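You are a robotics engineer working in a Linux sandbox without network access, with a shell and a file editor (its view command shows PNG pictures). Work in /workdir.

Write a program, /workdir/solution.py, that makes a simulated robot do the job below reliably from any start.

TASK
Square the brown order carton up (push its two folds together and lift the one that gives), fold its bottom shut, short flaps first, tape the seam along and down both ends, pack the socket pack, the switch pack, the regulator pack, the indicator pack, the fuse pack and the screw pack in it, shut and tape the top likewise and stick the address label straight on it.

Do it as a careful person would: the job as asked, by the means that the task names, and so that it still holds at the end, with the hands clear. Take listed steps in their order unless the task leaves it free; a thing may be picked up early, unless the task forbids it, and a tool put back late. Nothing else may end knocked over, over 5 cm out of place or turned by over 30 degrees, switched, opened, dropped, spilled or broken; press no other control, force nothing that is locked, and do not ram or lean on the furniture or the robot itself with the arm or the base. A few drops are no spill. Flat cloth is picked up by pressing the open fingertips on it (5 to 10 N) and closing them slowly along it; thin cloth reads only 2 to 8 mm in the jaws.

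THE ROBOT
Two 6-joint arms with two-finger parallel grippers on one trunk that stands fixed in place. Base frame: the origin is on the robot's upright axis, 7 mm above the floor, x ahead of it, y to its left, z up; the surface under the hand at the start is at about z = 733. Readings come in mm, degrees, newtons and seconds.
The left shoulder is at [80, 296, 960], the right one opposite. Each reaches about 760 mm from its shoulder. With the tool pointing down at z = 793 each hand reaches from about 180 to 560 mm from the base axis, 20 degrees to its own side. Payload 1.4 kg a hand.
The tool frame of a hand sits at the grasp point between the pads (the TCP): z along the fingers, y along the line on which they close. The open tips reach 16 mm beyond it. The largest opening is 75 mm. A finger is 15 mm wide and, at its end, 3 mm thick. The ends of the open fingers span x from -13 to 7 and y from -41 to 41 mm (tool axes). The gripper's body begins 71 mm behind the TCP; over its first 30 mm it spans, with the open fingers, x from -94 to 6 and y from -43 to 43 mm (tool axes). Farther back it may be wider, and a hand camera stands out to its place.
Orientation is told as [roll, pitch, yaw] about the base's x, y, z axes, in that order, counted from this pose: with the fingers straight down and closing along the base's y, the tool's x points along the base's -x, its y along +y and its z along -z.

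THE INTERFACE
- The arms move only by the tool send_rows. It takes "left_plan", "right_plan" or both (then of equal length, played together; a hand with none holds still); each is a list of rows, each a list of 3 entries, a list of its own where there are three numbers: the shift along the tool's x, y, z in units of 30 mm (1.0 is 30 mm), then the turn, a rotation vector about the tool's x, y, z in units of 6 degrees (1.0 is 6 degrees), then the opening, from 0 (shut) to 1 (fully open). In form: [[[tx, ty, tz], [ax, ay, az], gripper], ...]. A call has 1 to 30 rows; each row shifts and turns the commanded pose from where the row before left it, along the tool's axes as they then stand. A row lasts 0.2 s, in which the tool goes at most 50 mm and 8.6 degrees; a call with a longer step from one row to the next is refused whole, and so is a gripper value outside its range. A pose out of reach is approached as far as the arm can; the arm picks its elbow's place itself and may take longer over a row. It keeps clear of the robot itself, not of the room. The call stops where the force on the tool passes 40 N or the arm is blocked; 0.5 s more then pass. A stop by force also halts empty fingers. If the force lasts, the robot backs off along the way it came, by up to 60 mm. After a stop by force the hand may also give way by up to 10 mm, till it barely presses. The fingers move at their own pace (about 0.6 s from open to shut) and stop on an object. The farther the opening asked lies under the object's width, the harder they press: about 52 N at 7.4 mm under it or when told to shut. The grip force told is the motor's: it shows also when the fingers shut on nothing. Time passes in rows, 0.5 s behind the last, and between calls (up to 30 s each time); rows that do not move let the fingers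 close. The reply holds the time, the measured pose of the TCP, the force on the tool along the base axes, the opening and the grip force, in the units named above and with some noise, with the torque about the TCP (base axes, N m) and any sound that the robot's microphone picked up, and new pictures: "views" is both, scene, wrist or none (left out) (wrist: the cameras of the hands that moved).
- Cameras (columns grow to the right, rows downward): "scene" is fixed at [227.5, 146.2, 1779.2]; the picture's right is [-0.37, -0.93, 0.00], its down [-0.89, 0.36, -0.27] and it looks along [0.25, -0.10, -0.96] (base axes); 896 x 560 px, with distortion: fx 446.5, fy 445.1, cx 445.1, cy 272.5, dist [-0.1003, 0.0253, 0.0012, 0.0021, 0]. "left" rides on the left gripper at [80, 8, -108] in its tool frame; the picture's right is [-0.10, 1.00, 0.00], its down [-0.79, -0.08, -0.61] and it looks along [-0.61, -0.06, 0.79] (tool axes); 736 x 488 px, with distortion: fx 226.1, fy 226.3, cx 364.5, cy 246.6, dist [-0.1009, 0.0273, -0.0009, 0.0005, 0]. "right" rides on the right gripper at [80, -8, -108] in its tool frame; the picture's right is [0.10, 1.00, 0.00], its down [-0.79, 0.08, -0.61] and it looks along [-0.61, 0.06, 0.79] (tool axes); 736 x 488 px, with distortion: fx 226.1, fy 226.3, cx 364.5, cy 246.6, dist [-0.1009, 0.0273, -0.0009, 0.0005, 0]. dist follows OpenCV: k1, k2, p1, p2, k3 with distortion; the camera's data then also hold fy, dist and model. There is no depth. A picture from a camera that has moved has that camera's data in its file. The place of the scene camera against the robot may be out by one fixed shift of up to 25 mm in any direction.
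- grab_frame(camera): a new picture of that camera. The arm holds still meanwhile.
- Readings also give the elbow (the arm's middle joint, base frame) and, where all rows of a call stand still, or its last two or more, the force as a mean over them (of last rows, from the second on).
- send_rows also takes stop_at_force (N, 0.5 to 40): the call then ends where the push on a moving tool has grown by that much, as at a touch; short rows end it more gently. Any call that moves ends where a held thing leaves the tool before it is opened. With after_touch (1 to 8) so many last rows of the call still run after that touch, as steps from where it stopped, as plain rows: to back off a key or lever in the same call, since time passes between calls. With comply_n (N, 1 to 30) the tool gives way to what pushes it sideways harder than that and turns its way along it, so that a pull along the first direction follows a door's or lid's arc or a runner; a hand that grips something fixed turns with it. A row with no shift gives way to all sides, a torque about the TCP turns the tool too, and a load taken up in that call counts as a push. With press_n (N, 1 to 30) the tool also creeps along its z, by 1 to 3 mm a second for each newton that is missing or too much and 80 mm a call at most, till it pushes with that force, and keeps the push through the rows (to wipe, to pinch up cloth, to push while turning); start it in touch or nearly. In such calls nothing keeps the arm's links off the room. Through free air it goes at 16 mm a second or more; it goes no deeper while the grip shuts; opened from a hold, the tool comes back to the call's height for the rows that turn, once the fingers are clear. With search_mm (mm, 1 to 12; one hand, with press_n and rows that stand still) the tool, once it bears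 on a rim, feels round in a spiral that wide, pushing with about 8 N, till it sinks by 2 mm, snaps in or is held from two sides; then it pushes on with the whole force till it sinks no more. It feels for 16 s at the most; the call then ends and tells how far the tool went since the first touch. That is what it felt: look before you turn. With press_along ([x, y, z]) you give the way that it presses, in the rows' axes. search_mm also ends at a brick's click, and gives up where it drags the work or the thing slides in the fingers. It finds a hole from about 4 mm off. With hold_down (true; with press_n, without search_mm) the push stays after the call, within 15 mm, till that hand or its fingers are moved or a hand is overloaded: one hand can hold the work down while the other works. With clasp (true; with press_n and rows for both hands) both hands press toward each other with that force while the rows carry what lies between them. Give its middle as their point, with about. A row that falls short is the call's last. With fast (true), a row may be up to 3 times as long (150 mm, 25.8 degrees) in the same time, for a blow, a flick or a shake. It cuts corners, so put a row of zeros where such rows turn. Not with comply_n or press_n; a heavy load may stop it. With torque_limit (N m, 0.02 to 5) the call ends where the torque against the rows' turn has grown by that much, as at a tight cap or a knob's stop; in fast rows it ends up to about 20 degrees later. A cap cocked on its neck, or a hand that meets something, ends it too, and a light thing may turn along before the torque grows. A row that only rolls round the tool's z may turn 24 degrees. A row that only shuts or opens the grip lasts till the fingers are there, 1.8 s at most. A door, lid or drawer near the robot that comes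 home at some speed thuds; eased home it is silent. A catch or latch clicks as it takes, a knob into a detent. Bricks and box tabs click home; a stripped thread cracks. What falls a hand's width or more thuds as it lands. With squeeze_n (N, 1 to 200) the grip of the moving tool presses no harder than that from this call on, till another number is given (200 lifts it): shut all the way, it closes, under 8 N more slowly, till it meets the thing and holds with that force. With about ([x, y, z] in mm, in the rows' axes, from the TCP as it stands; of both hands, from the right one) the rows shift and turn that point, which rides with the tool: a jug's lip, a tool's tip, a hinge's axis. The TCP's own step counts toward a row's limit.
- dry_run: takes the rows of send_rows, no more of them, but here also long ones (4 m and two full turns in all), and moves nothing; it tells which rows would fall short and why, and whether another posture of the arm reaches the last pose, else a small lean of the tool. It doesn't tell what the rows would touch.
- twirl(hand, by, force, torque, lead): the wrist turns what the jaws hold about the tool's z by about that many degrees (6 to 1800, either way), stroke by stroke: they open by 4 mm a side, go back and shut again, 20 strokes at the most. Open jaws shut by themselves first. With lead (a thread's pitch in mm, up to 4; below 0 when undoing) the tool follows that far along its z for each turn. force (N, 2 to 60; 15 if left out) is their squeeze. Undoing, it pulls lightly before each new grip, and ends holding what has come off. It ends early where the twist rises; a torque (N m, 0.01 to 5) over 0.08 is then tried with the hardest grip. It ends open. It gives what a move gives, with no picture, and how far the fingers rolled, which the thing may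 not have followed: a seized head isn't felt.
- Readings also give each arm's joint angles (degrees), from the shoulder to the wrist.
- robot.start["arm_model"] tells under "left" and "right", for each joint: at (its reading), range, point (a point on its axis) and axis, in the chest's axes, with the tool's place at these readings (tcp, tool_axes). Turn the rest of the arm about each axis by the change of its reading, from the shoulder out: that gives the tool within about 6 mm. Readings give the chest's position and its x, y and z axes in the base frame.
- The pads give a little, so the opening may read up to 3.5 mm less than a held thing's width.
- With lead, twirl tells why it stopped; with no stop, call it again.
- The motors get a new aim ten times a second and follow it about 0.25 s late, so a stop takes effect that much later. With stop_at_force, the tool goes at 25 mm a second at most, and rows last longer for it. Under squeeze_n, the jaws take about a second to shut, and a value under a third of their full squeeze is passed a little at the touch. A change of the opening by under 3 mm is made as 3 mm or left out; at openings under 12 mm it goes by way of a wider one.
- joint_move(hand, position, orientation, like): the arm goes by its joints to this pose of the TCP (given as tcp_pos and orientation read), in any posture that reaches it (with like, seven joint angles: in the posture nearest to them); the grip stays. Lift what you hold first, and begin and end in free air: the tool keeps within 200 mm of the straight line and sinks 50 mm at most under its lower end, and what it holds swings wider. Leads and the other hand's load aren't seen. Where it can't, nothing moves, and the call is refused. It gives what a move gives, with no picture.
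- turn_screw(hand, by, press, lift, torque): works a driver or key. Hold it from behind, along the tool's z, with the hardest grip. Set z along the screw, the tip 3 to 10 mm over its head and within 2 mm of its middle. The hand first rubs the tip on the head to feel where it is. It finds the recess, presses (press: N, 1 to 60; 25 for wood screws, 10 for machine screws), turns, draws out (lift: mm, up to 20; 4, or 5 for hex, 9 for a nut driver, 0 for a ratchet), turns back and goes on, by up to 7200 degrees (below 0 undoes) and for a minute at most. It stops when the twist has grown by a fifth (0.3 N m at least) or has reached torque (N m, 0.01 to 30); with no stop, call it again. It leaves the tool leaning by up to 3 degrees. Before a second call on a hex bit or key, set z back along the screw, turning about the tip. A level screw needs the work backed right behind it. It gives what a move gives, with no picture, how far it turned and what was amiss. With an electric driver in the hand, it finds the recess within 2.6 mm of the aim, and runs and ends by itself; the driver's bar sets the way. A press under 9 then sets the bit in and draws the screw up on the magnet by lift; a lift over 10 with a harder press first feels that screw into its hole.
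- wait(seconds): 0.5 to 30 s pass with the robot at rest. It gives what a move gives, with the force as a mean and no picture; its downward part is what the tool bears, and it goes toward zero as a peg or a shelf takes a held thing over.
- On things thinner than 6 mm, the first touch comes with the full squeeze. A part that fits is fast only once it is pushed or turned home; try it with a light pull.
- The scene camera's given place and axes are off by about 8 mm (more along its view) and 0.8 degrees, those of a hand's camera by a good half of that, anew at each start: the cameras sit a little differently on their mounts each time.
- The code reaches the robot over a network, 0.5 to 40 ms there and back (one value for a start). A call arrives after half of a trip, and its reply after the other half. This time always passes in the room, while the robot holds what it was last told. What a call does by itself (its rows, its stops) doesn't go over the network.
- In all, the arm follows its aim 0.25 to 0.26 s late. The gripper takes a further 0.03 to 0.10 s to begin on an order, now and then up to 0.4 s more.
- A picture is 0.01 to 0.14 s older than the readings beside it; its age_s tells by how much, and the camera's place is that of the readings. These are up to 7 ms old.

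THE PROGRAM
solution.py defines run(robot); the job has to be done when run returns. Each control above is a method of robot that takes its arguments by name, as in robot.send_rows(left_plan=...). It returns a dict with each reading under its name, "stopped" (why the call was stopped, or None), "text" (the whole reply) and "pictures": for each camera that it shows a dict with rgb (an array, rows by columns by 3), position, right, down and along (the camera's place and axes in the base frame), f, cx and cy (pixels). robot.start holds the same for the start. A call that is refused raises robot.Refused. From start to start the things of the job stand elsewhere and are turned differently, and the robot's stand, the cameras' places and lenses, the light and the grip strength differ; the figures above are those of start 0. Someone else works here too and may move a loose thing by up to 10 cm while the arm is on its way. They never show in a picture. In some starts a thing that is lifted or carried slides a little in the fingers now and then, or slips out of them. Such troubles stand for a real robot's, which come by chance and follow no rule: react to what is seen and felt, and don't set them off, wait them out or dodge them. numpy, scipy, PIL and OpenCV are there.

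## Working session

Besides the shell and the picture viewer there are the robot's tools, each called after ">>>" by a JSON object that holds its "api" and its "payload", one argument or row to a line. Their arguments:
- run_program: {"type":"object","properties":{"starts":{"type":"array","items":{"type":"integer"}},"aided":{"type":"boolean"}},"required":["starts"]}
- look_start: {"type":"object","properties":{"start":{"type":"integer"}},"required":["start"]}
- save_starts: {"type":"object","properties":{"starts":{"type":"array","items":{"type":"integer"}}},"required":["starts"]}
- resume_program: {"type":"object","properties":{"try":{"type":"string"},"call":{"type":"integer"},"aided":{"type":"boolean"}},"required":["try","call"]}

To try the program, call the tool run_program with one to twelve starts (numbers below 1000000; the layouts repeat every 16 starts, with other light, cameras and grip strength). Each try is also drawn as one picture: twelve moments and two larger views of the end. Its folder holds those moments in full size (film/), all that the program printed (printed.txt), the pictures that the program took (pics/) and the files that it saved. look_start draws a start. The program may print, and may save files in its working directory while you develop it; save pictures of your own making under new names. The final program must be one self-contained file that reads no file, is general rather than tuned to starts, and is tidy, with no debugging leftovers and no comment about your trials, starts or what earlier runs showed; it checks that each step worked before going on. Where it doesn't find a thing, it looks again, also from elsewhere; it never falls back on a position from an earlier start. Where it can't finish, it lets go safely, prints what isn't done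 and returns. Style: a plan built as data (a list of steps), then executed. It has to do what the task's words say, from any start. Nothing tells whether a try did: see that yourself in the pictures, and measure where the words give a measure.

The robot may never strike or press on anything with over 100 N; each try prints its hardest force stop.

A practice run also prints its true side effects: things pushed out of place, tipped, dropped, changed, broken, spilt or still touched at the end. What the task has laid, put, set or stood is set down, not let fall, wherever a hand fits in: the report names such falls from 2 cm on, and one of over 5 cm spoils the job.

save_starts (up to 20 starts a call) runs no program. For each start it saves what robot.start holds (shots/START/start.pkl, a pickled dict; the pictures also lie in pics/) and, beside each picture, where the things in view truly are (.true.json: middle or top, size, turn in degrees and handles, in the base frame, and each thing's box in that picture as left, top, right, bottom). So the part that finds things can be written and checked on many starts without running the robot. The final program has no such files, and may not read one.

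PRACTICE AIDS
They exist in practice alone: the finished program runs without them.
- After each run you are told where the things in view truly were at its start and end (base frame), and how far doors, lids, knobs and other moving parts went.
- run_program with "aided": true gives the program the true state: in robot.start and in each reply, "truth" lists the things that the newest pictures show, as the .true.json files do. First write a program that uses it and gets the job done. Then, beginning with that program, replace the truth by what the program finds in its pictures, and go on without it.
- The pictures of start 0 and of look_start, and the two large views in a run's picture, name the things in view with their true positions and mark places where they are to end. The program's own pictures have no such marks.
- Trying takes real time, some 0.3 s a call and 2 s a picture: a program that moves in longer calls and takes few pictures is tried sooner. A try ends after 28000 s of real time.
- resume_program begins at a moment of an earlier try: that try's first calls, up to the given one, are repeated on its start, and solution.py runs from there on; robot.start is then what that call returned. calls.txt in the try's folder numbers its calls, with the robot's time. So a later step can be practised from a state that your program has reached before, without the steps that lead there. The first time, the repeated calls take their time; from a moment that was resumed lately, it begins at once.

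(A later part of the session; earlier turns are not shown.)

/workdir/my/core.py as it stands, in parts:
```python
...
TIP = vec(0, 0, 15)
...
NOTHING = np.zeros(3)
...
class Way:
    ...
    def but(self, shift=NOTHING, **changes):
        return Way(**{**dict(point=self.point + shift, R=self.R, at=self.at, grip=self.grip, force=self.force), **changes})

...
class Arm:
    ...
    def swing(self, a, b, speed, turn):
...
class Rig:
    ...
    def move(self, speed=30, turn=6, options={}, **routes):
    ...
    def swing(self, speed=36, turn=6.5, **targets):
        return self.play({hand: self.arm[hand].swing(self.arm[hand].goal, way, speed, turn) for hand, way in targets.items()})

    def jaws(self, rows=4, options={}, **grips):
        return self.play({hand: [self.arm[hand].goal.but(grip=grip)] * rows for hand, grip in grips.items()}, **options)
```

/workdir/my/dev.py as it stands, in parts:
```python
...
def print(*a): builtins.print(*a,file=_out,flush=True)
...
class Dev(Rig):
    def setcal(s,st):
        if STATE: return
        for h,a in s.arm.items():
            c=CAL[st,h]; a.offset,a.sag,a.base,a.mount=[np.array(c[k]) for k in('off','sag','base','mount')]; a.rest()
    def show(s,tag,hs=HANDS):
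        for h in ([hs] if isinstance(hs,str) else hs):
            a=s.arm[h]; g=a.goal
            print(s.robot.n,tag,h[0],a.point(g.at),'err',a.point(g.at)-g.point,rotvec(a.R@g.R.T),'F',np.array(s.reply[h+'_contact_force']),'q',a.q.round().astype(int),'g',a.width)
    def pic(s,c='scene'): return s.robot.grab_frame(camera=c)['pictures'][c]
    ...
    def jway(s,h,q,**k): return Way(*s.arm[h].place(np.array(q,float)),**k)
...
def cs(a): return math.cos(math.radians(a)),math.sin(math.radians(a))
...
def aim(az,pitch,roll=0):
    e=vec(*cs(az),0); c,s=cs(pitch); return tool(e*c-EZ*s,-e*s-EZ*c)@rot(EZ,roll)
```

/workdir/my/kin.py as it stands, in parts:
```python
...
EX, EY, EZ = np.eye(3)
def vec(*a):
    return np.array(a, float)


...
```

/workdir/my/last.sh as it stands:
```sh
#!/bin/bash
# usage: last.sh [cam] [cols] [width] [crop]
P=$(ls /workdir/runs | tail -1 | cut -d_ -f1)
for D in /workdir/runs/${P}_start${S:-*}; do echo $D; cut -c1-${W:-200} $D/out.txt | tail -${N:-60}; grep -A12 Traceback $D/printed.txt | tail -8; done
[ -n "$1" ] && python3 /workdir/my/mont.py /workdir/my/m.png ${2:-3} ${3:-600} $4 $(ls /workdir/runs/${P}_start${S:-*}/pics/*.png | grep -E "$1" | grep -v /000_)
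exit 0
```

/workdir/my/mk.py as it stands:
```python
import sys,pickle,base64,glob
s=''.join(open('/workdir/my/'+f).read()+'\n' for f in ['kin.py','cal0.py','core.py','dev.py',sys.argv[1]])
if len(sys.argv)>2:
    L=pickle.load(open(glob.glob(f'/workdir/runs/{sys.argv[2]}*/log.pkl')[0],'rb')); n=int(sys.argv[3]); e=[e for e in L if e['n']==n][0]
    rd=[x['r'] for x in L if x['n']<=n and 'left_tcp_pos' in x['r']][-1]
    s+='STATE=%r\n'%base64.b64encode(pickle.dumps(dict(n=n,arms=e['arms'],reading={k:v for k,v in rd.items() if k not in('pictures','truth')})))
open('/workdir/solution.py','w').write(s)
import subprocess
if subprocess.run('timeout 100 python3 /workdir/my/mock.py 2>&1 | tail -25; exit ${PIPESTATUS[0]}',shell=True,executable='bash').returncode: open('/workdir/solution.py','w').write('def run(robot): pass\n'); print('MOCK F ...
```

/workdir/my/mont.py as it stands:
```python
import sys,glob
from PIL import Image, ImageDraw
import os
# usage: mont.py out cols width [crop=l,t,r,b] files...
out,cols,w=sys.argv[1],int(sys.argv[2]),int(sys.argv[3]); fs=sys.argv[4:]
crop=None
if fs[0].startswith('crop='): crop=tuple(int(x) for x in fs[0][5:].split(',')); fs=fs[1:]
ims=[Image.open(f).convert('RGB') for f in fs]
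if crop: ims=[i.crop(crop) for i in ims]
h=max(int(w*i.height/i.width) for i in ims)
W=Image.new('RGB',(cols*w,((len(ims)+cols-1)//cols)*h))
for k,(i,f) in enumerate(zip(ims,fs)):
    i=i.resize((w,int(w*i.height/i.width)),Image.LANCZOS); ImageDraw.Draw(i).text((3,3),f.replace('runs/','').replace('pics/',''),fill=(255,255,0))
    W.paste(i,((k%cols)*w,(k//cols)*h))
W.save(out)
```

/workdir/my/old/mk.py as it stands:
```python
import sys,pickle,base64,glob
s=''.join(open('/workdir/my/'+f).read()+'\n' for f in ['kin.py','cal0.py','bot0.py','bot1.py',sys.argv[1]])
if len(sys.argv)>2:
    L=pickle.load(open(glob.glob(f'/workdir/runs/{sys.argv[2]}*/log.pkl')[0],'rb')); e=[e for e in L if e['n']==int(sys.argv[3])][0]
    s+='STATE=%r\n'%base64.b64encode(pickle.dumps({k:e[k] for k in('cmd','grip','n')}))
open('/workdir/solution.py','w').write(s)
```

View /workdir/my/m.png

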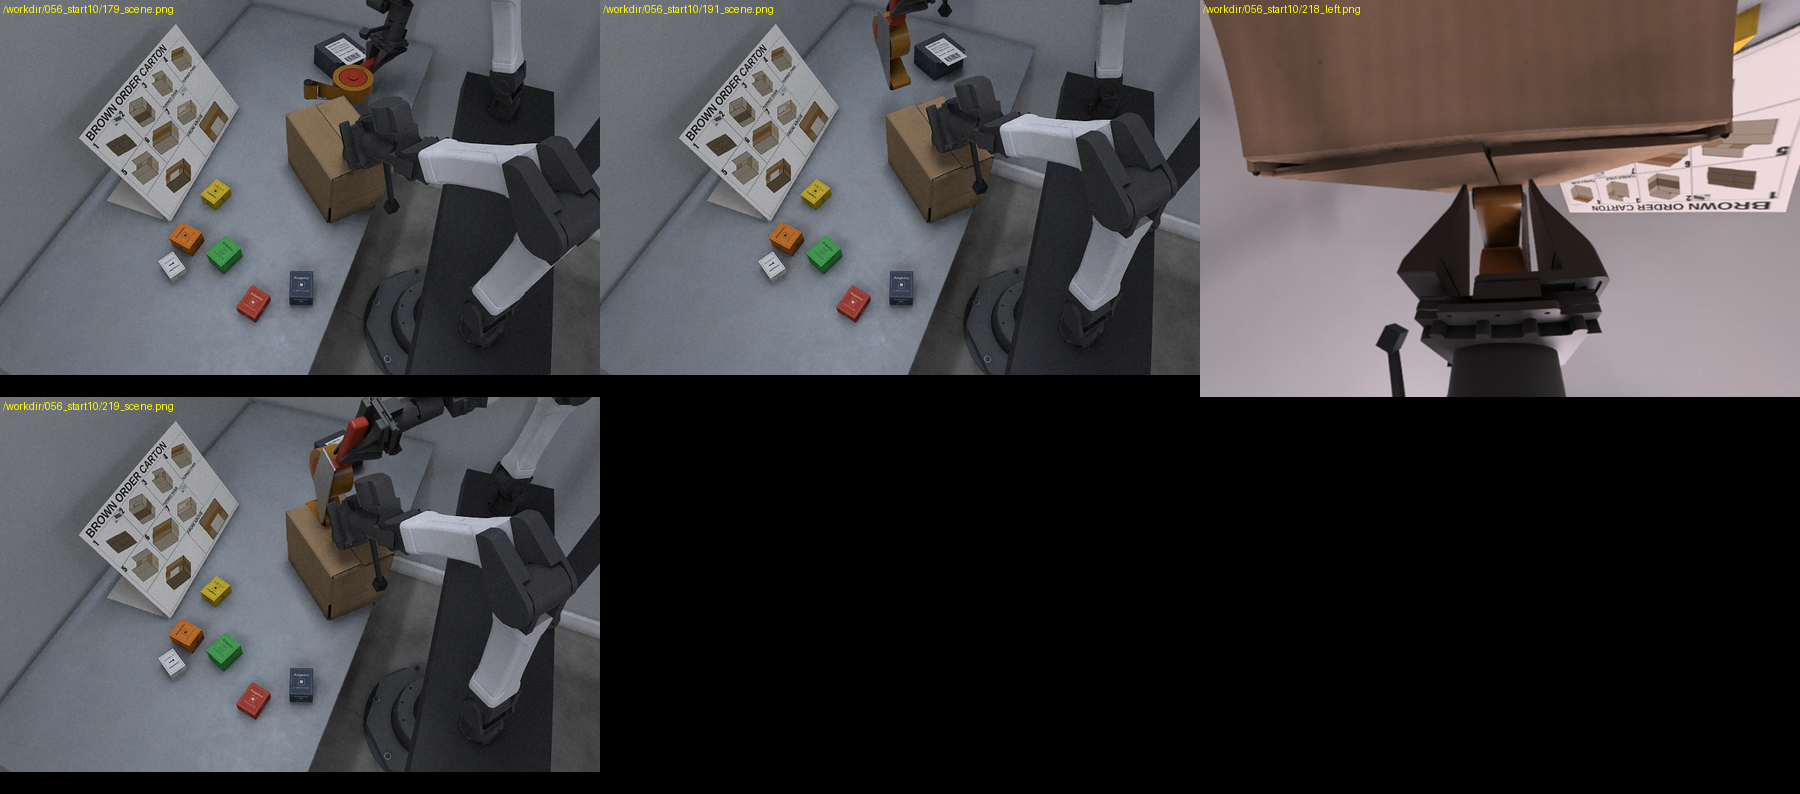

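View /workdir/my/ortho16.png

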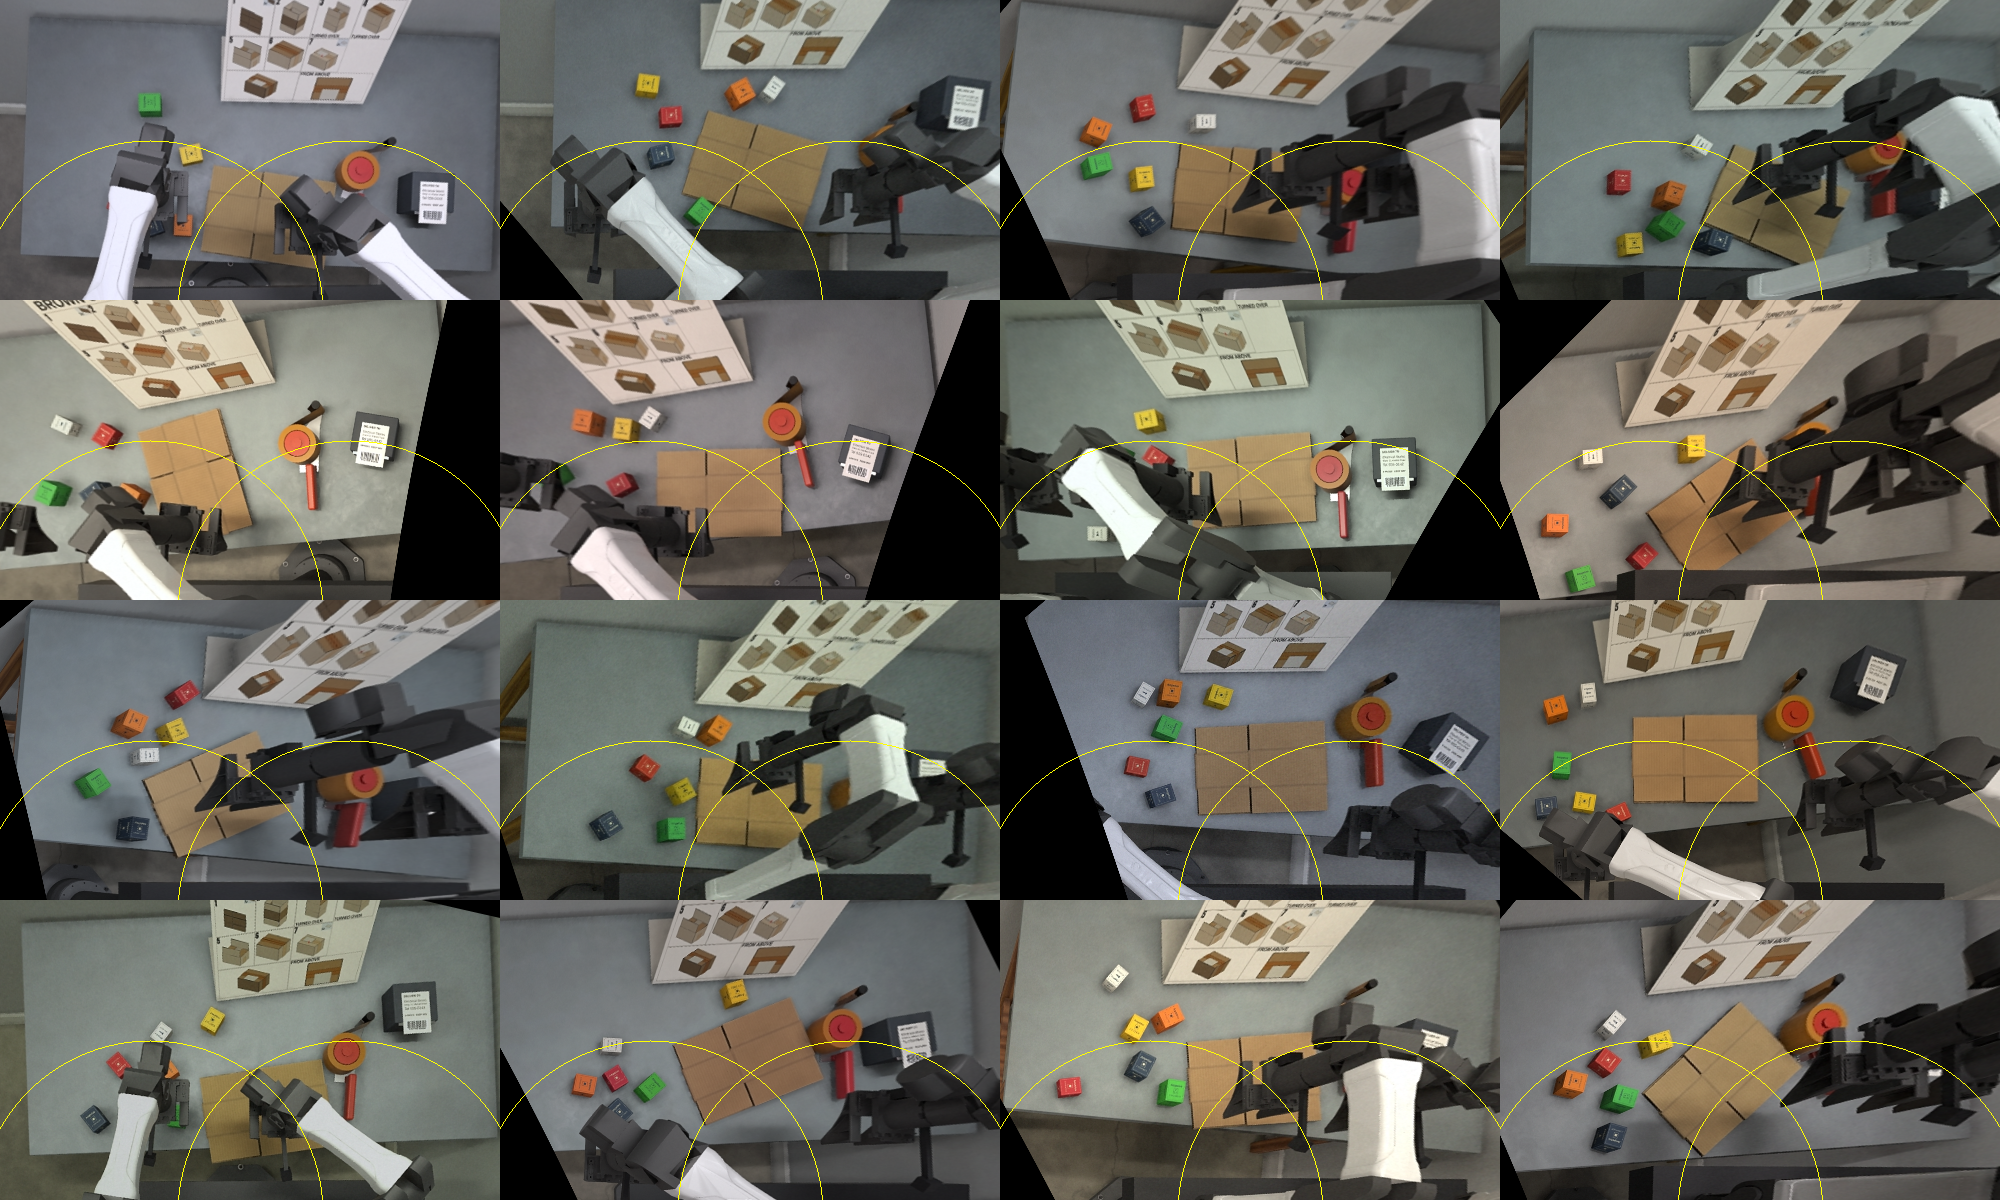

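```bash
cd /workdir/my; cat > e30.py <<'E'
def main(b):
    b.setcal(10); A=b.arm['right']
    C=vec(525,-463,809.5); D=vec(*cs(-35),0); E=C-57*D
    def lab(tag):
        b.show(tag,'right')
        for t in b.robot.last.get('truth',[]):
            if 'label' in t['name']: print('    ',{k:v for k,v in t.items() if k not in('box','name')},A.R.T@(vec(*t['centre'])-A.p))
    R=aim(-35,20,90)
    W=lambda d,z,g=None,R=R:Way(E+d*D+z*EZ,R,TIP,g)
    b.swing(right=W(-50,60,.4),left=b.jway('left',[-20,10,90,80,90,0])); b.pic('right')
    b.move(10,right=W(-25,0)); b.pic('right'); lab('before')
    b.move(5,right=W(17,0)); b.pic('right'); lab('at')
    b.jaws(right=0); b.pic('right'); lab('shut')
    for d,z in((17,5),(15,15),(10,25),(0,35),(-15,50),(-30,70),(-30,110)): b.move(4,right=W(d,z)); lab((d,z))
    b.pic('right'); b.pic()
    D2=vec(*cs(45),0); E2=vec(440,-120,746)
    W2=lambda d,z,g=None,p=30:Way(E2+d*D2+z*EZ,aim(45,p,90),TIP,g)
    b.swing(right=W2(0,130),left=Way(vec(370,70,830),aim(-45,5,90),TIP,0)); b.pic('right'); lab('over'); b.pic('left')
    for z in(90,70,55,40,25,15,8): b.move(5,right=W2(0,z)); lab(z)
    b.pic('left'); b.pic('right'); b.robot.abort=False
    b.jaws(right=.15); lab('open')
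    for d in(-10,-25,-50): b.move(4,right=W2(d,8-d*.3)); lab(d)
    b.pic('right'); b.pic('left'); b.move(right=W2(-60,120)); b.pic(); lab('end')
E
python3 mk.py e30.py
```

```text
  !limit left [  43.   69.  160. -134.   88.  -89.] [370.  70. 830.]
  mock call 12 body -43 hands 206
  mock call 13 body -43 hands 227
  mock call 14 body -43 hands 247
  mock call 15 body -43 hands 250
  mock call 16 body -43 hands 245
  mock call 17 body -43 hands 240
  mock call 18 body -43 hands 238
  mock call 19 body -43 hands 236
  mock call 20 body -43 hands 236
  mock call 21 body -43 hands 240
  mock call 22 body -43 hands 246
  mock call 23 body -43 hands 253
  mock call 24 body -43 hands 260
```

```bash
cd /workdir/my; sed -i 's/Way(vec(370,70,830),aim(-45,5,90),TIP,0)/Way(vec(420,20,800),aim(-50,45),TIP,1)/' e30.py; python3 mk.py e30.py
```

```text
(no output)
```

>>> {"api": "run_program", "payload": {
  "starts": [10],
  "aided": true
}}

```text
start 10: the program ran to its end; ended at 41 s after 37 calls; force stops 0; side effects: do label is still touched; picture: runs/057_start10/film.png
truly, at the start (base frame, mm): brown order carton middle [489.0, 69.0, 736.0], turned -88.0 degrees; socket pack middle [602.0, 272.0, 756.0], turned 158.0 degrees; brown order carton inside top [442.0, 67.0, 813.0], turned -88.0 degrees; switch pack middle [410.0, 289.0, 756.0], turned -162.0 degrees; regulator pack middle [705.0, 265.0, 755.0], turned -99.0 degrees; indicator pack middle [496.0, 355.0, 748.0], turned 168.0 degrees; fuse pack middle [696.0, 123.0, 750.0], turned -18.0 degrees; screw pack middle [704.0, 338.0, 749.0], turned 59.0 degrees; address label middle [525.0, -463.0, 810.0], turned -125.0 degrees; brown order carton back bottom flap middle [404.0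, -84.0, 745.0], turned to 0.0 degrees (shut 90.0, open 0.0); brown order carton front bottom flap middle [397.0, 65.0, 736.0], turned to 0.0 degrees (shut 90.0, open 0.0); brown order carton right bottom flap middle [409.0, -119.0, 739.0], turned to -0.0 degrees (shut 90.0, open 0.0); brown order carton left bottom flap middle [400.0, 101.0, 743.0], turned to 0.0 degrees (shut 90.0, open 0.0); brown order carton back wall middle [495.0, -81.0, 745.0], turned to 178.0 degrees (shut 90.0, open 0.0); brown order carton left wall middle [487.0, 104.0, 743.0], turned to 2.0 degrees (shut 90.0, open 0.0); brown order carton back top flap middle [586.0, -77.0, 745.0], turned to 0.0 degrees (shut 90.0, open 0.0)
truly, at the end (base frame, mm): brown order carton middle [455.0, -3.0, 736.0], turned -99.0 degrees; socket pack middle [602.0, 272.0, 756.0], turned 158.0 degrees; brown order carton inside top [409.0, 5.0, 813.0], turned -99.0 degrees; switch pack middle [410.0, 289.0, 756.0], turned -162.0 degrees; regulator pack middle [705.0, 265.0, 755.0], turned -99.0 degrees; indicator pack middle [496.0, 355.0, 748.0], turned 168.0 degrees; fuse pack middle [696.0, 123.0, 750.0], turned -18.0 degrees; screw pack middle [704.0, 338.0, 749.0], turned 59.0 degrees; address label middle [410.0, -162.0, 820.0], turned -48.0 degrees; brown order carton left bottom flap middle [375.0, 46.0, 743.0], turned to 0.0 degrees (shut 90.0, open 0.0); brown order carton left wall middle [461.0, 32.0, 743.0], turned to 2.0 degrees (shut 90.0, open 0.0); brown order carton front bottom flap middle [365.0, 12.0, 737.0], turned to 0.4 degrees (shut 90.0, open 0.0); brown order carton back wall middle [431.0, -151.0, 745.0], turned to 178.0 degrees (shut 90.0, open 0.0); brown order carton back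 bottom flap middle [341.0, -136.0, 745.0], turned to 0.0 degrees (shut 90.0, open 0.0); brown order carton left top flap middle [547.0, 18.0, 743.0], turned to 0.0 degrees (shut 90.0, open 0.0); brown order carton front top flap middle [545.0, -18.0, 736.0], turned to -0.0 degrees (shut 90.0, open 0.0)
truly, parts that move: brown order carton back bottom flap turns from 90 (shut) to 0 (open) degrees: 0 at the start, 0 to 0 on the way, 0 at the end; brown order carton front bottom flap turns from 90 (shut) to 0 (open) degrees: 0 at the start, 0 to 0.4 on the way, 0.4 at the end; brown order carton right bottom flap turns from 90 (shut) to 0 (open) degrees: -0 at the start, -0 to 0.3 on the way, 0.3 at the end; brown order carton left bottom flap turns from 90 (shut) to 0 (open) degrees: 0 at the start, 0 to 0 on the way, 0 at the end; brown order carton back wall turns from 90 (shut) to 0 (open) degrees: 178 at the start, 178 to 178 on the way, 178 at the end; brown order carton left wall turns from 90 (shut) to 0 (open) degrees: 2 at the start, 2 to 2 on the way, 2 at the end; brown order carton back top flap turns from 90 (shut) to 0 (open) degrees: 0 at the start, 0 to 0 on the way, 0 at the end; brown order carton front top flap turns from 90 (shut) to 0 (open) degrees: 0 at the start, 0 to 0 on the way, -0 at the end
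```

```bash
cd /workdir/my; N=150 W=150 ./last.sh 'scene|left|right' 4 480
```

```text
/workdir/runs/057_start10
4 before r [ 457.4 -414.5  805.2] err [-0.4  1.4 -4.3] [0.3 1.2 0.3] F [-0.1  0.2  2.6] q [-12  45 153 -82 112  95] g 30.1
     {'centre': [525.0, -463.0, 810.0], 'size': [76.0, 114.0, 0.0], 'yaw': -125.0, 'tilt': 0, 'foot_top_z': [809.0, 810.0]} [-1.4 34.5 90.8]
     {'centre': [547.0, -478.0, 772.0], 'size': [120.0, 118.0, 75.0], 'yaw': -125.0, 'tilt': 0, 'foot_top_z': [734.0, 809.0]} [ -0.9   8.6 129.4]
6 at r [ 491.9 -439.2  807.7] err [-0.3  0.8 -1.8] [-0.1  0.2 -0. ] F [-0.9  0.7  0.9] q [-15  46 144 -75 109  94] g 30.1
     {'centre': [525.0, -463.0, 810.0], 'size': [76.0, 114.0, 0.0], 'yaw': -125.0, 'tilt': 0, 'foot_top_z': [809.0, 810.0]} [-0.5 16.2 52.5]
     {'centre': [547.0, -478.0, 772.0], 'size': [120.0, 118.0, 75.0], 'yaw': -125.0, 'tilt': 0, 'foot_top_z': [734.0, 809.0]} [ -0.1 -10.3  90.5]
8 shut r [ 492.7 -439.1  811.1] err [0.4 1.  1.6] [-0.3 -0.5  0.4] F [-1.3  1.3  1.4] q [-15  46 144 -76 108  93] g 0.2
     {'centre': [526.0, -464.0, 816.0], 'size': [76.0, 114.0, 0.0], 'yaw': -125.0, 'tilt': 0, 'foot_top_z': [809.0, 822.0]} [-1.6 18.5 52.6]
     {'centre': [547.0, -478.0, 772.0], 'size': [120.0, 118.0, 75.0], 'yaw': -125.0, 'tilt': 0, 'foot_top_z': [734.0, 809.0]} [ -1.2 -14.6  91. ]
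9 (17, 5) r [ 493.1 -439.   814.9] err [0.8 1.  0.4] [0.  0.1 0.3] F [ 0.9  0.1 -3.2] q [-15  44 144 -74 108  94] g 0.2
     {'centre': [526.0, -464.0, 818.0], 'size': [76.0, 114.0, 0.0], 'yaw': -125.0, 'tilt': 5, 'foot_top_z': [809.0, 826.0]} [-1.8 17.1 52.7]
     {'centre': [547.0, -478.0, 772.0], 'size': [120.0, 118.0, 75.0], 'yaw': -125.0, 'tilt': 0, 'foot_top_z': [734.0, 809.0]} [ -1.3 -17.4  92.2]
10 (15, 15) r [ 489.8 -436.5  821.4] err [-0.8  2.4 -3.1] [0.  0.6 0.5] F [-0.2 -0.8 -1.8] q [-15  41 146 -72 108  93] g 0.2
     {'centre': [522.0, -463.0, 821.0], 'size': [76.0, 114.0, 0.0], 'yaw': -125.0, 'tilt': 12, 'foot_top_z': [809.0, 833.0]} [-3.6 14.2 54. ]
     {'centre': [547.0, -478.0, 772.0], 'size': [120.0, 118.0, 75.0], 'yaw': -125.0, 'tilt': 0, 'foot_top_z': [734.0, 809.0]} [ -1.6 -21.5  98.5]
11 (10, 25) r [ 485.9 -435.5  832.5] err [-0.6  0.6 -2. ] [-0.1  0.5  0.3] F [ 0.2 -0.5 -1.8] q [-15  38 147 -70 109  94] g 0.4
     {'centre': [517.0, -461.0, 826.0], 'size': [76.0, 114.0, 0.0], 'yaw': -126.0, 'tilt': 18, 'foot_top_z': [809.0, 843.0]} [-3.2  7.9 54.8]
     {'centre': [547.0, -478.0, 772.0], 'size': [120.0, 118.0, 75.0], 'yaw': -125.0, 'tilt': 0, 'foot_top_z': [734.0, 809.0]} [  0.3 -30.8 105.8]
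12 (0, 35) r [ 477.  -427.8  843.1] err [-1.3  2.5 -1.4] [-0.1  0.1 -0. ] F [ 0.5 -0.6 -1.8] q [-13  35 150 -70 110  94] g 0.2
     {'centre': [506.0, -452.0, 832.0], 'size': [76.0, 114.0, 0.0], 'yaw': -126.0, 'tilt': 25, 'foot_top_z': [809.0, 854.0]} [-3.1  2.5 54.2]
     {'centre': [547.0, -478.0, 772.0], 'size': [120.0, 118.0, 75.0], 'yaw': -125.0, 'tilt': 0, 'foot_top_z': [734.0, 809.0]} [ -0.8 -37.3 120.3]
13 (-15, 50) r [ 465.6 -421.6  857.9] err [-0.4  0.1 -1.6] [-0.  -0.1  0. ] F [ 0.5 -1.2 -1.1] q [-13  29 154 -68 111  95] g 0.2
     {'centre': [492.0, -444.0, 840.0], 'size': [76.0, 114.0, 0.0], 'yaw': -126.0, 'tilt': 34, 'foot_top_z': [812.0, 868.0]} [-3.3 -5.1 53.5]
     {'centre': [547.0, -478.0, 772.0], 'size': [120.0, 118.0, 75.0], 'yaw': -125.0, 'tilt': 0, 'foot_top_z': [734.0, 809.0]} [  0.3 -47.1 137.3]
14 (-30, 70) r [ 453.1 -411.4  878.4] err [-0.7  1.7 -1.1] [-0.  -0.4  0.1] F [ 1.5 -0.7 -2.3] q [-11  21 157 -64 112  95] g 0.2
     {'centre': [479.0, -433.0, 860.0], 'size': [76.0, 114.0, 0.0], 'yaw': -126.0, 'tilt': 33, 'foot_top_z': [832.0, 888.0]} [-2.9 -6.  52.9]
     {'centre': [547.0, -478.0, 772.0], 'size': [120.0, 118.0, 75.0], 'yaw': -125.0, 'tilt': 0, 'foot_top_z': [734.0, 809.0]} [ -1.2 -61.4 159.3]
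15 (-30, 110) r [ 454.1 -411.7  919.4] err [ 0.4  1.4 -0.1] [-0.1 -0.1  0.1] F [-0.5 -0.1 -3.5] q [-11   7 156 -48 112  95] g 0.2
     {'centre': [478.0, -433.0, 900.0], 'size': [76.0, 114.0, 0.0], 'yaw': -126.0, 'tilt': 34, 'foot_top_z': [872.0, 929.0]} [-3.8 -7.5 51.5]
     {'centre': [547.0, -478.0, 772.0], 'size': [120.0, 118.0, 75.0], 'yaw': -125.0, 'tilt': 0, 'foot_top_z': [734.0, 809.0]} [ -1.2 -99.8 172.5]
19 over r [ 438.5 -119.9  874.1] err [-1.5  0.1 -1.8] [0.2 0.1 0.2] F [-1.7 -0.5  0.4] q [  7  20 137 -28  57  66] g 0.2
     {'centre': [463.0, -102.0, 848.0], 'size': [76.0, 114.0, 0.0], 'yaw': -46.0, 'tilt': 43, 'foot_top_z': [811.0, 884.0]} [-4.9 -7.7 54. ]
21 90 r [ 437.1 -119.3  833.7] err [-2.9  0.7 -2.3] [0.  0.5 0.6] F [-0.9  0.   1. ] q [  7  29 138 -37  57  66] g 0.2
     {'centre': [463.0, -102.0, 807.0], 'size': [76.0, 114.0, 0.0], 'yaw': -45.0, 'tilt': 43, 'foot_top_z': [771.0, 844.0]} [-6.5 -7.6 54.7]
22 70 r [ 436.7 -119.   812.6] err [-3.3  1.  -3.4] [0.2 0.4 0.6] F [-0.7 -0.5  1.1] q [  7  34 138 -43  57  66] g 0.2
     {'centre': [463.0, -101.0, 787.0], 'size': [76.0, 114.0, 0.0], 'yaw': -45.0, 'tilt': 43, 'foot_top_z': [750.0, 824.0]} [-6.4 -6.4 54.8]
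23 55 r [ 439.  -119.   800.2] err [-1.   1.  -0.8] [0.1 0.  0.5] F [-1.9 -1.   0.7] q [  7  38 137 -46  57  66] g 0.2
     {'centre': [469.0, -98.0, 779.0], 'size': [76.0, 114.0, 0.0], 'yaw': -45.0, 'tilt': 36, 'foot_top_z': [747.0, 812.0]} [-6.6 -0.4 56.8]
24 40 r [ 439.9 -119.1  785.2] err [-0.1  0.9 -0.8] [-0.   0.1  0.5] F [-1.8 -0.9  3. ] q [  7  41 137 -48  57  66] g 0.2
     {'centre': [473.0, -95.0, 772.0], 'size': [76.0, 114.0, 0.0], 'yaw': -45.0, 'tilt': 26, 'foot_top_z': [747.0, 797.0]} [-6.7  8.8 56.5]
25 25 r [ 439.3 -119.   770. ] err [-0.7  1.  -1. ] [-0.   0.2  0.5] F [-1.1 -1.1  2.3] q [  7  45 136 -51  57  66] g 0.2
     {'centre': [474.0, -94.0, 764.0], 'size': [76.0, 114.0, 0.0], 'yaw': -45.0, 'tilt': 16, 'foot_top_z': [747.0, 781.0]} [-7.2 16.  54.4]
26 15 r [ 440.1 -119.3  759.3] err [ 0.1  0.7 -1.7] [-0.1  0.3  0.5] F [-1.5  0.4  1.3] q [  7  48 135 -53  57  66] g 0.2
     {'centre': [475.0, -93.0, 759.0], 'size': [76.0, 114.0, 0.0], 'yaw': -45.0, 'tilt': 4, 'foot_top_z': [747.0, 771.0]} [-6.4 21.6 52.5]
27 8 r [ 440.8 -117.7  755.5] err [0.8 2.3 1.5] [ 0.5 -0.5  0.5] F [-1.2 -0.9  1.8] q [  7  49 135 -56  57  66] g 0.2
     {'centre': [477.0, -92.0, 757.0], 'size': [76.0, 114.0, 0.0], 'yaw': -45.0, 'tilt': 2, 'foot_top_z': [747.0, 767.0]} [-7.8 22.7 52.4]
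30 open r [ 442.1 -117.7  755.8] err [2.1 2.3 1.8] [ 0.4 -0.8  0.7] F [-0.2 -0.7  1.3] q [  7  49 134 -55  57  66] g 11.2
     {'centre': [476.0, -93.0, 755.0], 'size': [76.0, 114.0, 0.0], 'yaw': -45.0, 'tilt': 1, 'foot_top_z': [747.0, 762.0]} [-7.  19.4 51.6]
31 -10 r [ 431.  -126.4  755.5] err [-1.9  0.7 -1.5] [0.2 0.1 0.3] F [ 0.7  1.6 -3. ] q [  6  48 137 -56  56  65] g 11.2
     {'centre': [468.0, -101.0, 755.0], 'size': [76.0, 114.0, 0.0], 'yaw': -49.0, 'tilt': 9, 'foot_top_z': [747.0, 762.0]} [-8.4 21.5 53.4]
32 -25 r [ 419.9 -136.2  759.2] err [-2.4  1.4 -2.3] [0.1 0.4 0.1] F [ 1.3  1.  -2.6] q [  5  47 140 -56  55  64] g 11.2
     {'centre': [459.0, -113.0, 757.0], 'size': [76.0, 114.0, 0.0], 'yaw': -51.0, 'tilt': 11, 'foot_top_z': [747.0, 766.0]} [-11.3  20.4  54.1]
33 -50 r [ 403.3 -154.1  765.6] err [-1.3  1.2 -3.4] [-0.   0.2  0.1] F [ 0.5 -0.1 -1.4] q [  1  44 145 -57  53  61] g 11.2
     {'centre': [442.0, -132.0, 760.0], 'size': [76.0, 114.0, 0.0], 'yaw': -52.0, 'tilt': 17, 'foot_top_z': [747.0, 773.0]} [-11.8  16.7  55. ]
37 end r [ 399.2 -163.   865.8] err [ 1.7 -0.6 -0.2] [ 0.  -0.   0.3] F [-1.4  0.7 -2.3] q [ -1  15 147 -29  51  60] g 11.2
     {'centre': [410.0, -162.0, 820.0], 'size': [76.0, 114.0, 0.0], 'yaw': -48.0, 'tilt': 79, 'foot_top_z': [763.0, 877.0]} [ -6.9 -35.5  45.1]
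```

View /workdir/my/m.png

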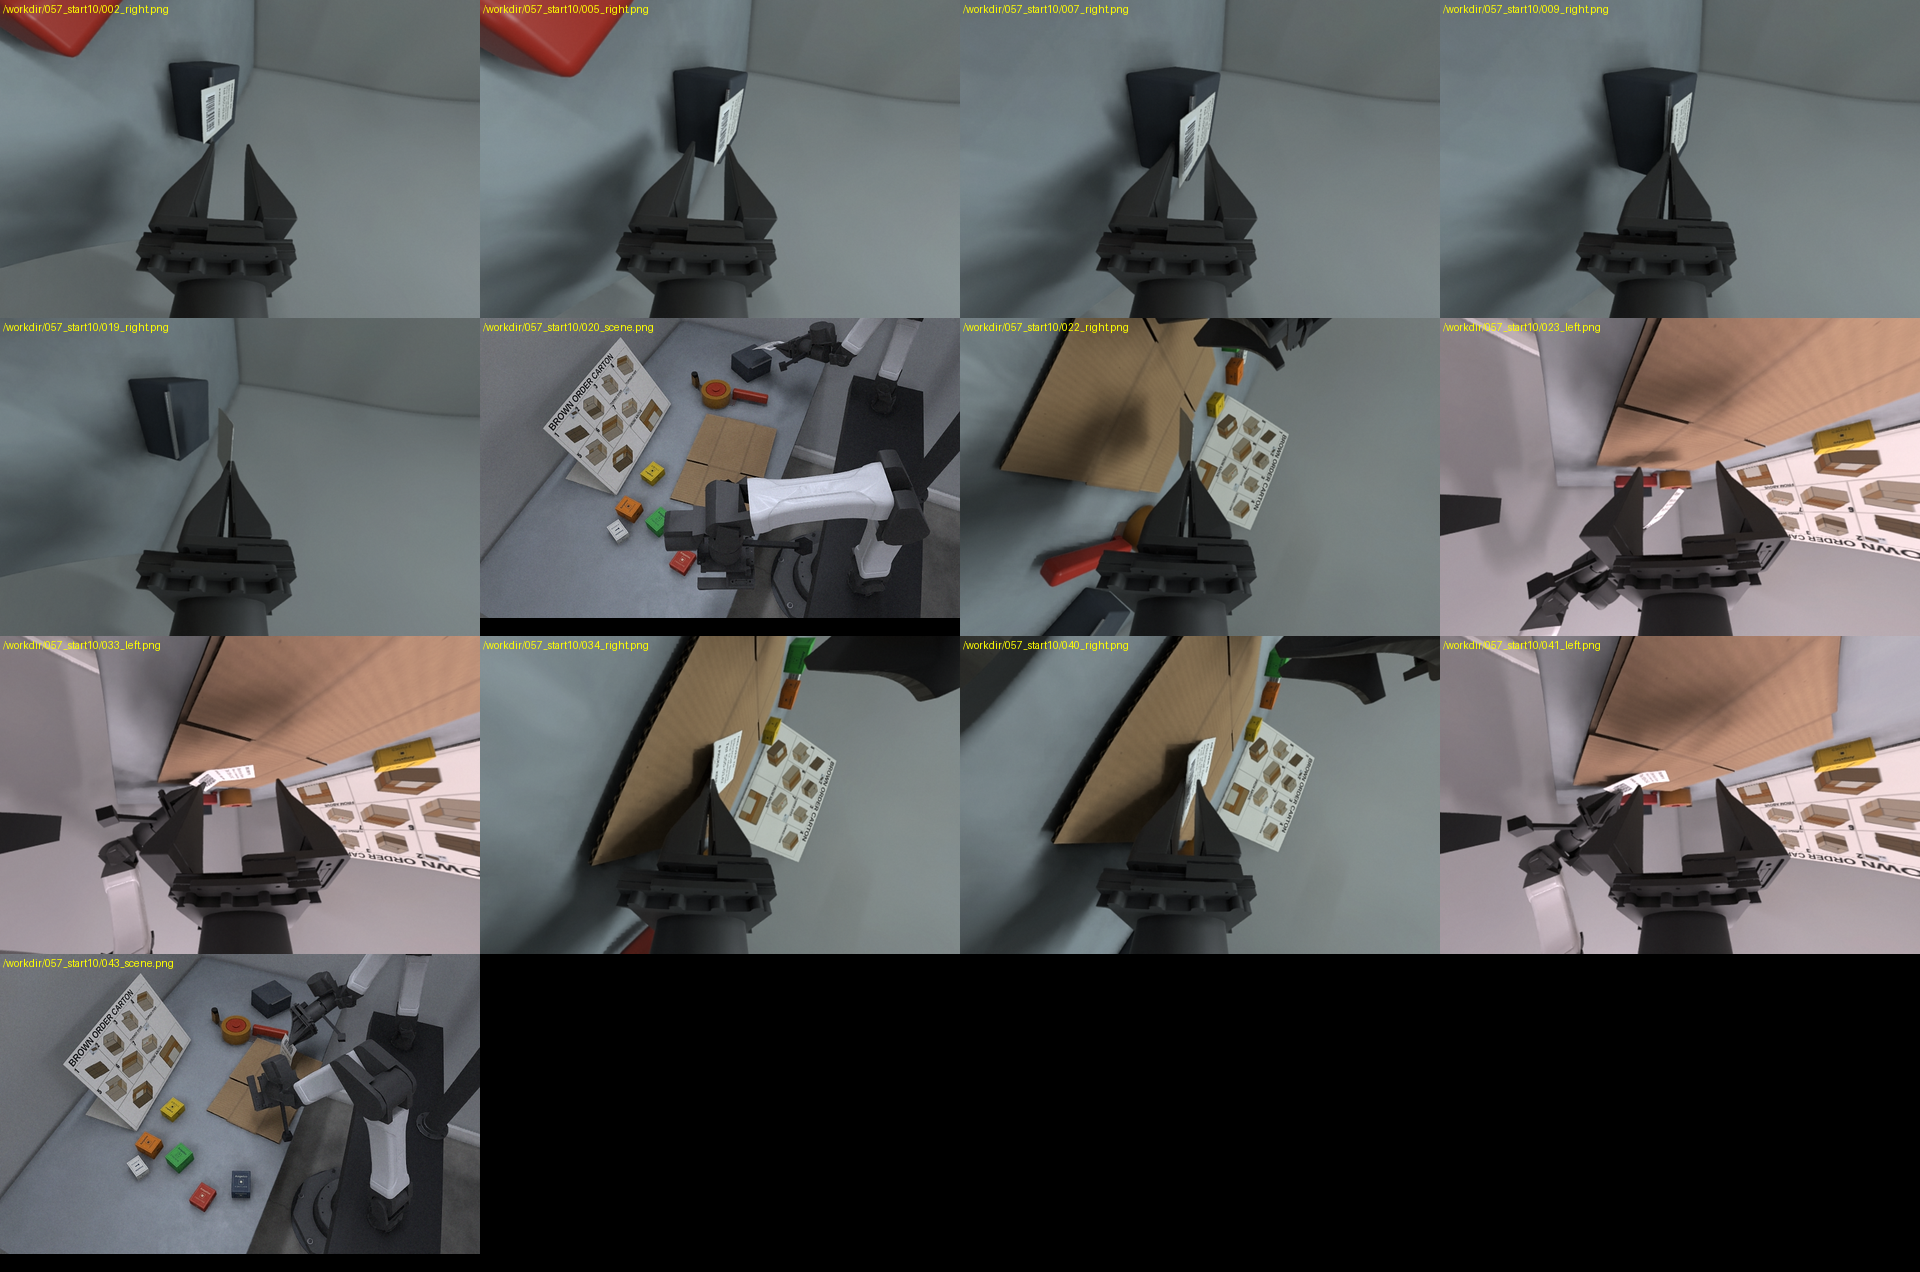

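```bash
cd /workdir/my; cat > e31.py <<'E'
def main(b):
    A=b.arm['right']; b.robot.abort=False
    def lab(tag):
        print(b.robot.n,tag,b.reply['right_contact_force'],[(t['centre'],t['yaw'],t['tilt'],t['foot_top_z']) for t in b.robot.last.get('truth',[]) if t['name'] in('address label','brown order carton')])
    D2=vec(*cs(45),0); E2=vec(440,-120,746); S=vec(4,-5,0)
    W2=lambda d,z,g=None,p=30:Way(E2+d*D2+z*EZ,aim(45,p,90),TIP,g)
    P=lambda d,z,f=0:Way(E2+S+d*D2+z*EZ,aim(-60,50),(5,0,15),0,-f*EZ)
    b.pic('right'); lab('start')
    b.move(15,left=P(70,30)); b.move(6,left=[P(70,1),P(70,1,5)]); lab('pressed'); b.move(6,left=[P(70,1),P(70,15),P(45,15),P(45,1),P(45,1,8)]); lab('pressed'); b.pic('right'); b.pic('left')
    b.jaws(right=.15); lab('open')
    for d in(-5,-10,-15,-20,-30,-40,-60): b.move(4,right=W2(d,8)); lab(d); b.show('','right')
    b.pic('right'); b.pic('left'); b.move(right=W2(-90,40))
    for d in(25,5,-10,88):
        b.move(6,left=[b.arm['left'].goal.but(force=NOTHING),b.arm['left'].goal.but(20*EZ,force=NOTHING),P(d,20),P(d,1),P(d,1,5)]); lab(d)
    b.move(left=[P(88,1),P(88,60)]); b.pic('right'); b.pic('left'); lab('end')
E
python3 mk.py e31.py 057 27
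```

```text
(no output)
```

>>> {"api": "resume_program", "payload": {
  "try": "057_start10",
  "call": 27,
  "aided": true
}}

```text
start 10: the program ran to its end; ended at 74 s after 25 calls; force stops 0; side effects: none; picture: runs/058_start10/film.png
truly, at the start (base frame, mm): brown order carton middle [489.0, 69.0, 736.0], turned -88.0 degrees; socket pack middle [602.0, 272.0, 756.0], turned 158.0 degrees; brown order carton inside top [442.0, 67.0, 813.0], turned -88.0 degrees; switch pack middle [410.0, 289.0, 756.0], turned -162.0 degrees; regulator pack middle [705.0, 265.0, 755.0], turned -99.0 degrees; indicator pack middle [496.0, 355.0, 748.0], turned 168.0 degrees; fuse pack middle [696.0, 123.0, 750.0], turned -18.0 degrees; screw pack middle [704.0, 338.0, 749.0], turned 59.0 degrees; address label middle [525.0, -463.0, 810.0], turned -125.0 degrees; brown order carton back bottom flap middle [404.0, -84.0, 745.0], turned to 0.0 degrees (shut 90.0, open 0.0); brown order carton front bottom flap middle [397.0, 65.0, 736.0], turned to 0.0 degrees (shut 90.0, open 0.0); brown order carton right bottom flap middle [409.0, -119.0, 739.0], turned to -0.0 degrees (shut 90.0, open 0.0); brown order carton left bottom flap middle [400.0, 101.0, 743.0], turned to 0.0 degrees (shut 90.0, open 0.0); brown order carton back wall middle [495.0, -81.0, 745.0], turned to 178.0 degrees (shut 90.0, open 0.0); brown order carton left wall middle [487.0, 104.0, 743.0], turned to 2.0 degrees (shut 90.0, open 0.0); brown order carton back top flap middle [586.0, -77.0, 745.0], turned to 0.0 degrees (shut 90.0, open 0.0)
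truly, at the end (base frame, mm): brown order carton middle [494.0, 71.0, 736.0], turned -90.0 degrees; socket pack middle [602.0, 272.0, 756.0], turned 158.0 degrees; brown order carton inside top [447.0, 71.0, 813.0], turned -90.0 degrees; switch pack middle [410.0, 289.0, 756.0], turned -162.0 degrees; regulator pack middle [705.0, 265.0, 755.0], turned -99.0 degrees; indicator pack middle [496.0, 355.0, 748.0], turned 168.0 degrees; fuse pack middle [696.0, 123.0, 750.0], turned -18.0 degrees; screw pack middle [704.0, 338.0, 749.0], turned 59.0 degrees; address label middle [472.0, -93.0, 747.0], turned -48.0 degrees; brown order carton back wall middle [494.0, -79.0, 745.0], turned to 178.0 degrees (shut 90.0, open 0.0); brown order carton right bottom flap middle [407.0, -114.0, 739.0], turned to 0.3 degrees (shut 90.0, open 0.0); brown order carton back top flap middle [586.0, -79.0, 745.0], turned to 0.0 degrees (shut 90.0, open 0.0); brown order carton back bottom flap middle [403.0, -79.0, 745.0], turned to 0.0 degrees (shut 90.0, open 0.0); brown order carton front top flap middle [586.0, 71.0, 736.0], turned to -0.0 degrees (shut 90.0, open 0.0); brown order carton left wall middle [494.0, 106.0, 743.0], turned to 2.0 degrees (shut 90.0, open 0.0); brown order carton front bottom flap middle [403.0, 71.0, 737.0], turned to 0.4 degrees (shut 90.0, open 0.0)
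truly, parts that move: brown order carton back bottom flap turns from 90 (shut) to 0 (open) degrees: 0 at the start, 0 to 0 on the way, 0 at the end; brown order carton front bottom flap turns from 90 (shut) to 0 (open) degrees: 0 at the start, 0 to 0.4 on the way, 0.4 at the end; brown order carton right bottom flap turns from 90 (shut) to 0 (open) degrees: -0 at the start, -0 to 0.3 on the way, 0.3 at the end; brown order carton left bottom flap turns from 90 (shut) to 0 (open) degrees: 0 at the start, 0 to 0 on the way, 0 at the end; brown order carton back wall turns from 90 (shut) to 0 (open) degrees: 178 at the start, 178 to 178 on the way, 178 at the end; brown order carton left wall turns from 90 (shut) to 0 (open) degrees: 2 at the start, 2 to 2 on the way, 2 at the end; brown order carton back top flap turns from 90 (shut) to 0 (open) degrees: 0 at the start, 0 to 0 on the way, 0 at the end; brown order carton front top flap turns from 90 (shut) to 0 (open) degrees: 0 at the start, 0 to 0 on the way, -0 at the end
```

```bash
cd /workdir/my; N=150 W=150 ./last.sh 'scene|left|right' 4 480
```

```text
/workdir/runs/058_start10
28 start [-1.1, 0.6, 1.1] [([490.0, 71.0, 737.0], -88.0, 0, [734.0, 739.0]), ([477.0, -92.0, 757.0], -45.0, 2, [747.0, 767.0])]
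30 pressed [-0.4, -0.8, 0.5] [([490.0, 71.0, 740.0], -88.0, 2, [734.0, 746.0]), ([477.0, -92.0, 757.0], -45.0, 2, [746.0, 767.0])]
31 pressed [0.4, 0.2, -0.3] [([492.0, 70.0, 740.0], -88.0, 2, [734.0, 746.0]), ([476.0, -93.0, 755.0], -46.0, 1, [745.0, 765.0])]
34 open [-0.8, -0.4, 0.5] [([492.0, 70.0, 740.0], -89.0, 2, [734.0, 746.0]), ([476.0, -93.0, 753.0], -46.0, 2, [744.0, 763.0])]
35 -5 [0.7, 0.2, 0.1] [([492.0, 70.0, 740.0], -89.0, 2, [734.0, 746.0]), ([475.0, -94.0, 749.0], -46.0, 2, [744.0, 754.0])]
35  r [ 433.  -123.9  750.9] err [-3.4 -0.3 -3.1] [0.1 0.6 0.1] F [0.7 0.2 0.1] q [  7  49 136 -56  57  66] g 11.2
36 -10 [1.6, 0.8, -1.8] [([492.0, 70.0, 740.0], -89.0, 2, [734.0, 746.0]), ([474.0, -95.0, 748.0], -46.0, 2, [744.0, 752.0])]
36  r [ 430.6 -127.5  751.1] err [-2.3 -0.4 -2.9] [-0.   0.3  0.1] F [ 1.6  0.8 -1.8] q [  6  49 137 -56  56  65] g 11.2
37 -15 [0.7, 0.5, -1.5] [([492.0, 70.0, 740.0], -89.0, 2, [734.0, 746.0]), ([474.0, -95.0, 747.0], -46.0, 2, [744.0, 750.0])]
37  r [ 427.7 -130.4  751. ] err [-1.7  0.2 -3. ] [-0.   0.5  0.1] F [ 0.7  0.5 -1.5] q [  6  49 138 -56  56  65] g 11.2
38 -20 [0.3, 0.6, -0.6] [([492.0, 70.0, 740.0], -89.0, 2, [734.0, 746.0]), ([474.0, -95.0, 746.0], -46.0, 2, [744.0, 748.0])]
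38  r [ 423.5 -134.4  750.4] err [-2.3 -0.3 -3.6] [-0.1  0.4  0.1] F [ 0.3  0.6 -0.6] q [  5  49 139 -57  55  64] g 11.2
39 -30 [1.3, 0.5, -2.2] [([492.0, 70.0, 740.0], -89.0, 2, [734.0, 746.0]), ([474.0, -95.0, 746.0], -46.0, 2, [744.0, 748.0])]
39  r [ 417.  -139.8  751.2] err [-1.7  1.4 -2.8] [-0.   0.4  0.1] F [ 1.3  0.5 -2.2] q [  4  49 140 -58  55  64] g 11.2
40 -40 [0.5, 0.7, -2.0] [([492.0, 70.0, 740.0], -89.0, 2, [734.0, 746.0]), ([474.0, -95.0, 746.0], -46.0, 2, [744.0, 748.0])]
40  r [ 410.2 -148.   750. ] err [-1.5  0.3 -4. ] [-0.1  0.6  0.1] F [ 0.5  0.7 -2. ] q [  2  48 142 -59  54  62] g 11.2
41 -60 [-0.8, 1.2, -1.5] [([492.0, 70.0, 740.0], -89.0, 2, [734.0, 746.0]), ([474.0, -95.0, 746.0], -46.0, 2, [744.0, 748.0])]
41  r [ 395.4 -161.8  752. ] err [-2.2  0.6 -2. ] [-0.2  0.6  0.1] F [-0.8  1.2 -1.5] q [  0  47 145 -59  52  60] g 11.2
45 25 [0.4, 0.7, -1.4] [([492.0, 70.0, 740.0], -89.0, 2, [734.0, 746.0]), ([474.0, -95.0, 746.0], -46.0, 2, [744.0, 748.0])]
46 5 [0.6, 1.5, -1.7] [([493.0, 70.0, 740.0], -89.0, 2, [734.0, 746.0]), ([474.0, -94.0, 746.0], -46.0, 2, [743.0, 748.0])]
47 -10 [0.2, 0.9, -1.2] [([493.0, 71.0, 740.0], -89.0, 2, [734.0, 746.0]), ([473.0, -94.0, 746.0], -47.0, 2, [743.0, 748.0])]
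49 88 [-0.5, 0.0, -1.9] [([494.0, 71.0, 740.0], -90.0, 2, [734.0, 746.0]), ([473.0, -93.0, 746.0], -48.0, 2, [743.0, 748.0])]
52 end [0.1, -0.1, -1.1] [([494.0, 71.0, 736.0], -90.0, 0, [734.0, 738.0]), ([472.0, -93.0, 747.0], -48.0, 0, [747.0, 748.0])]
```

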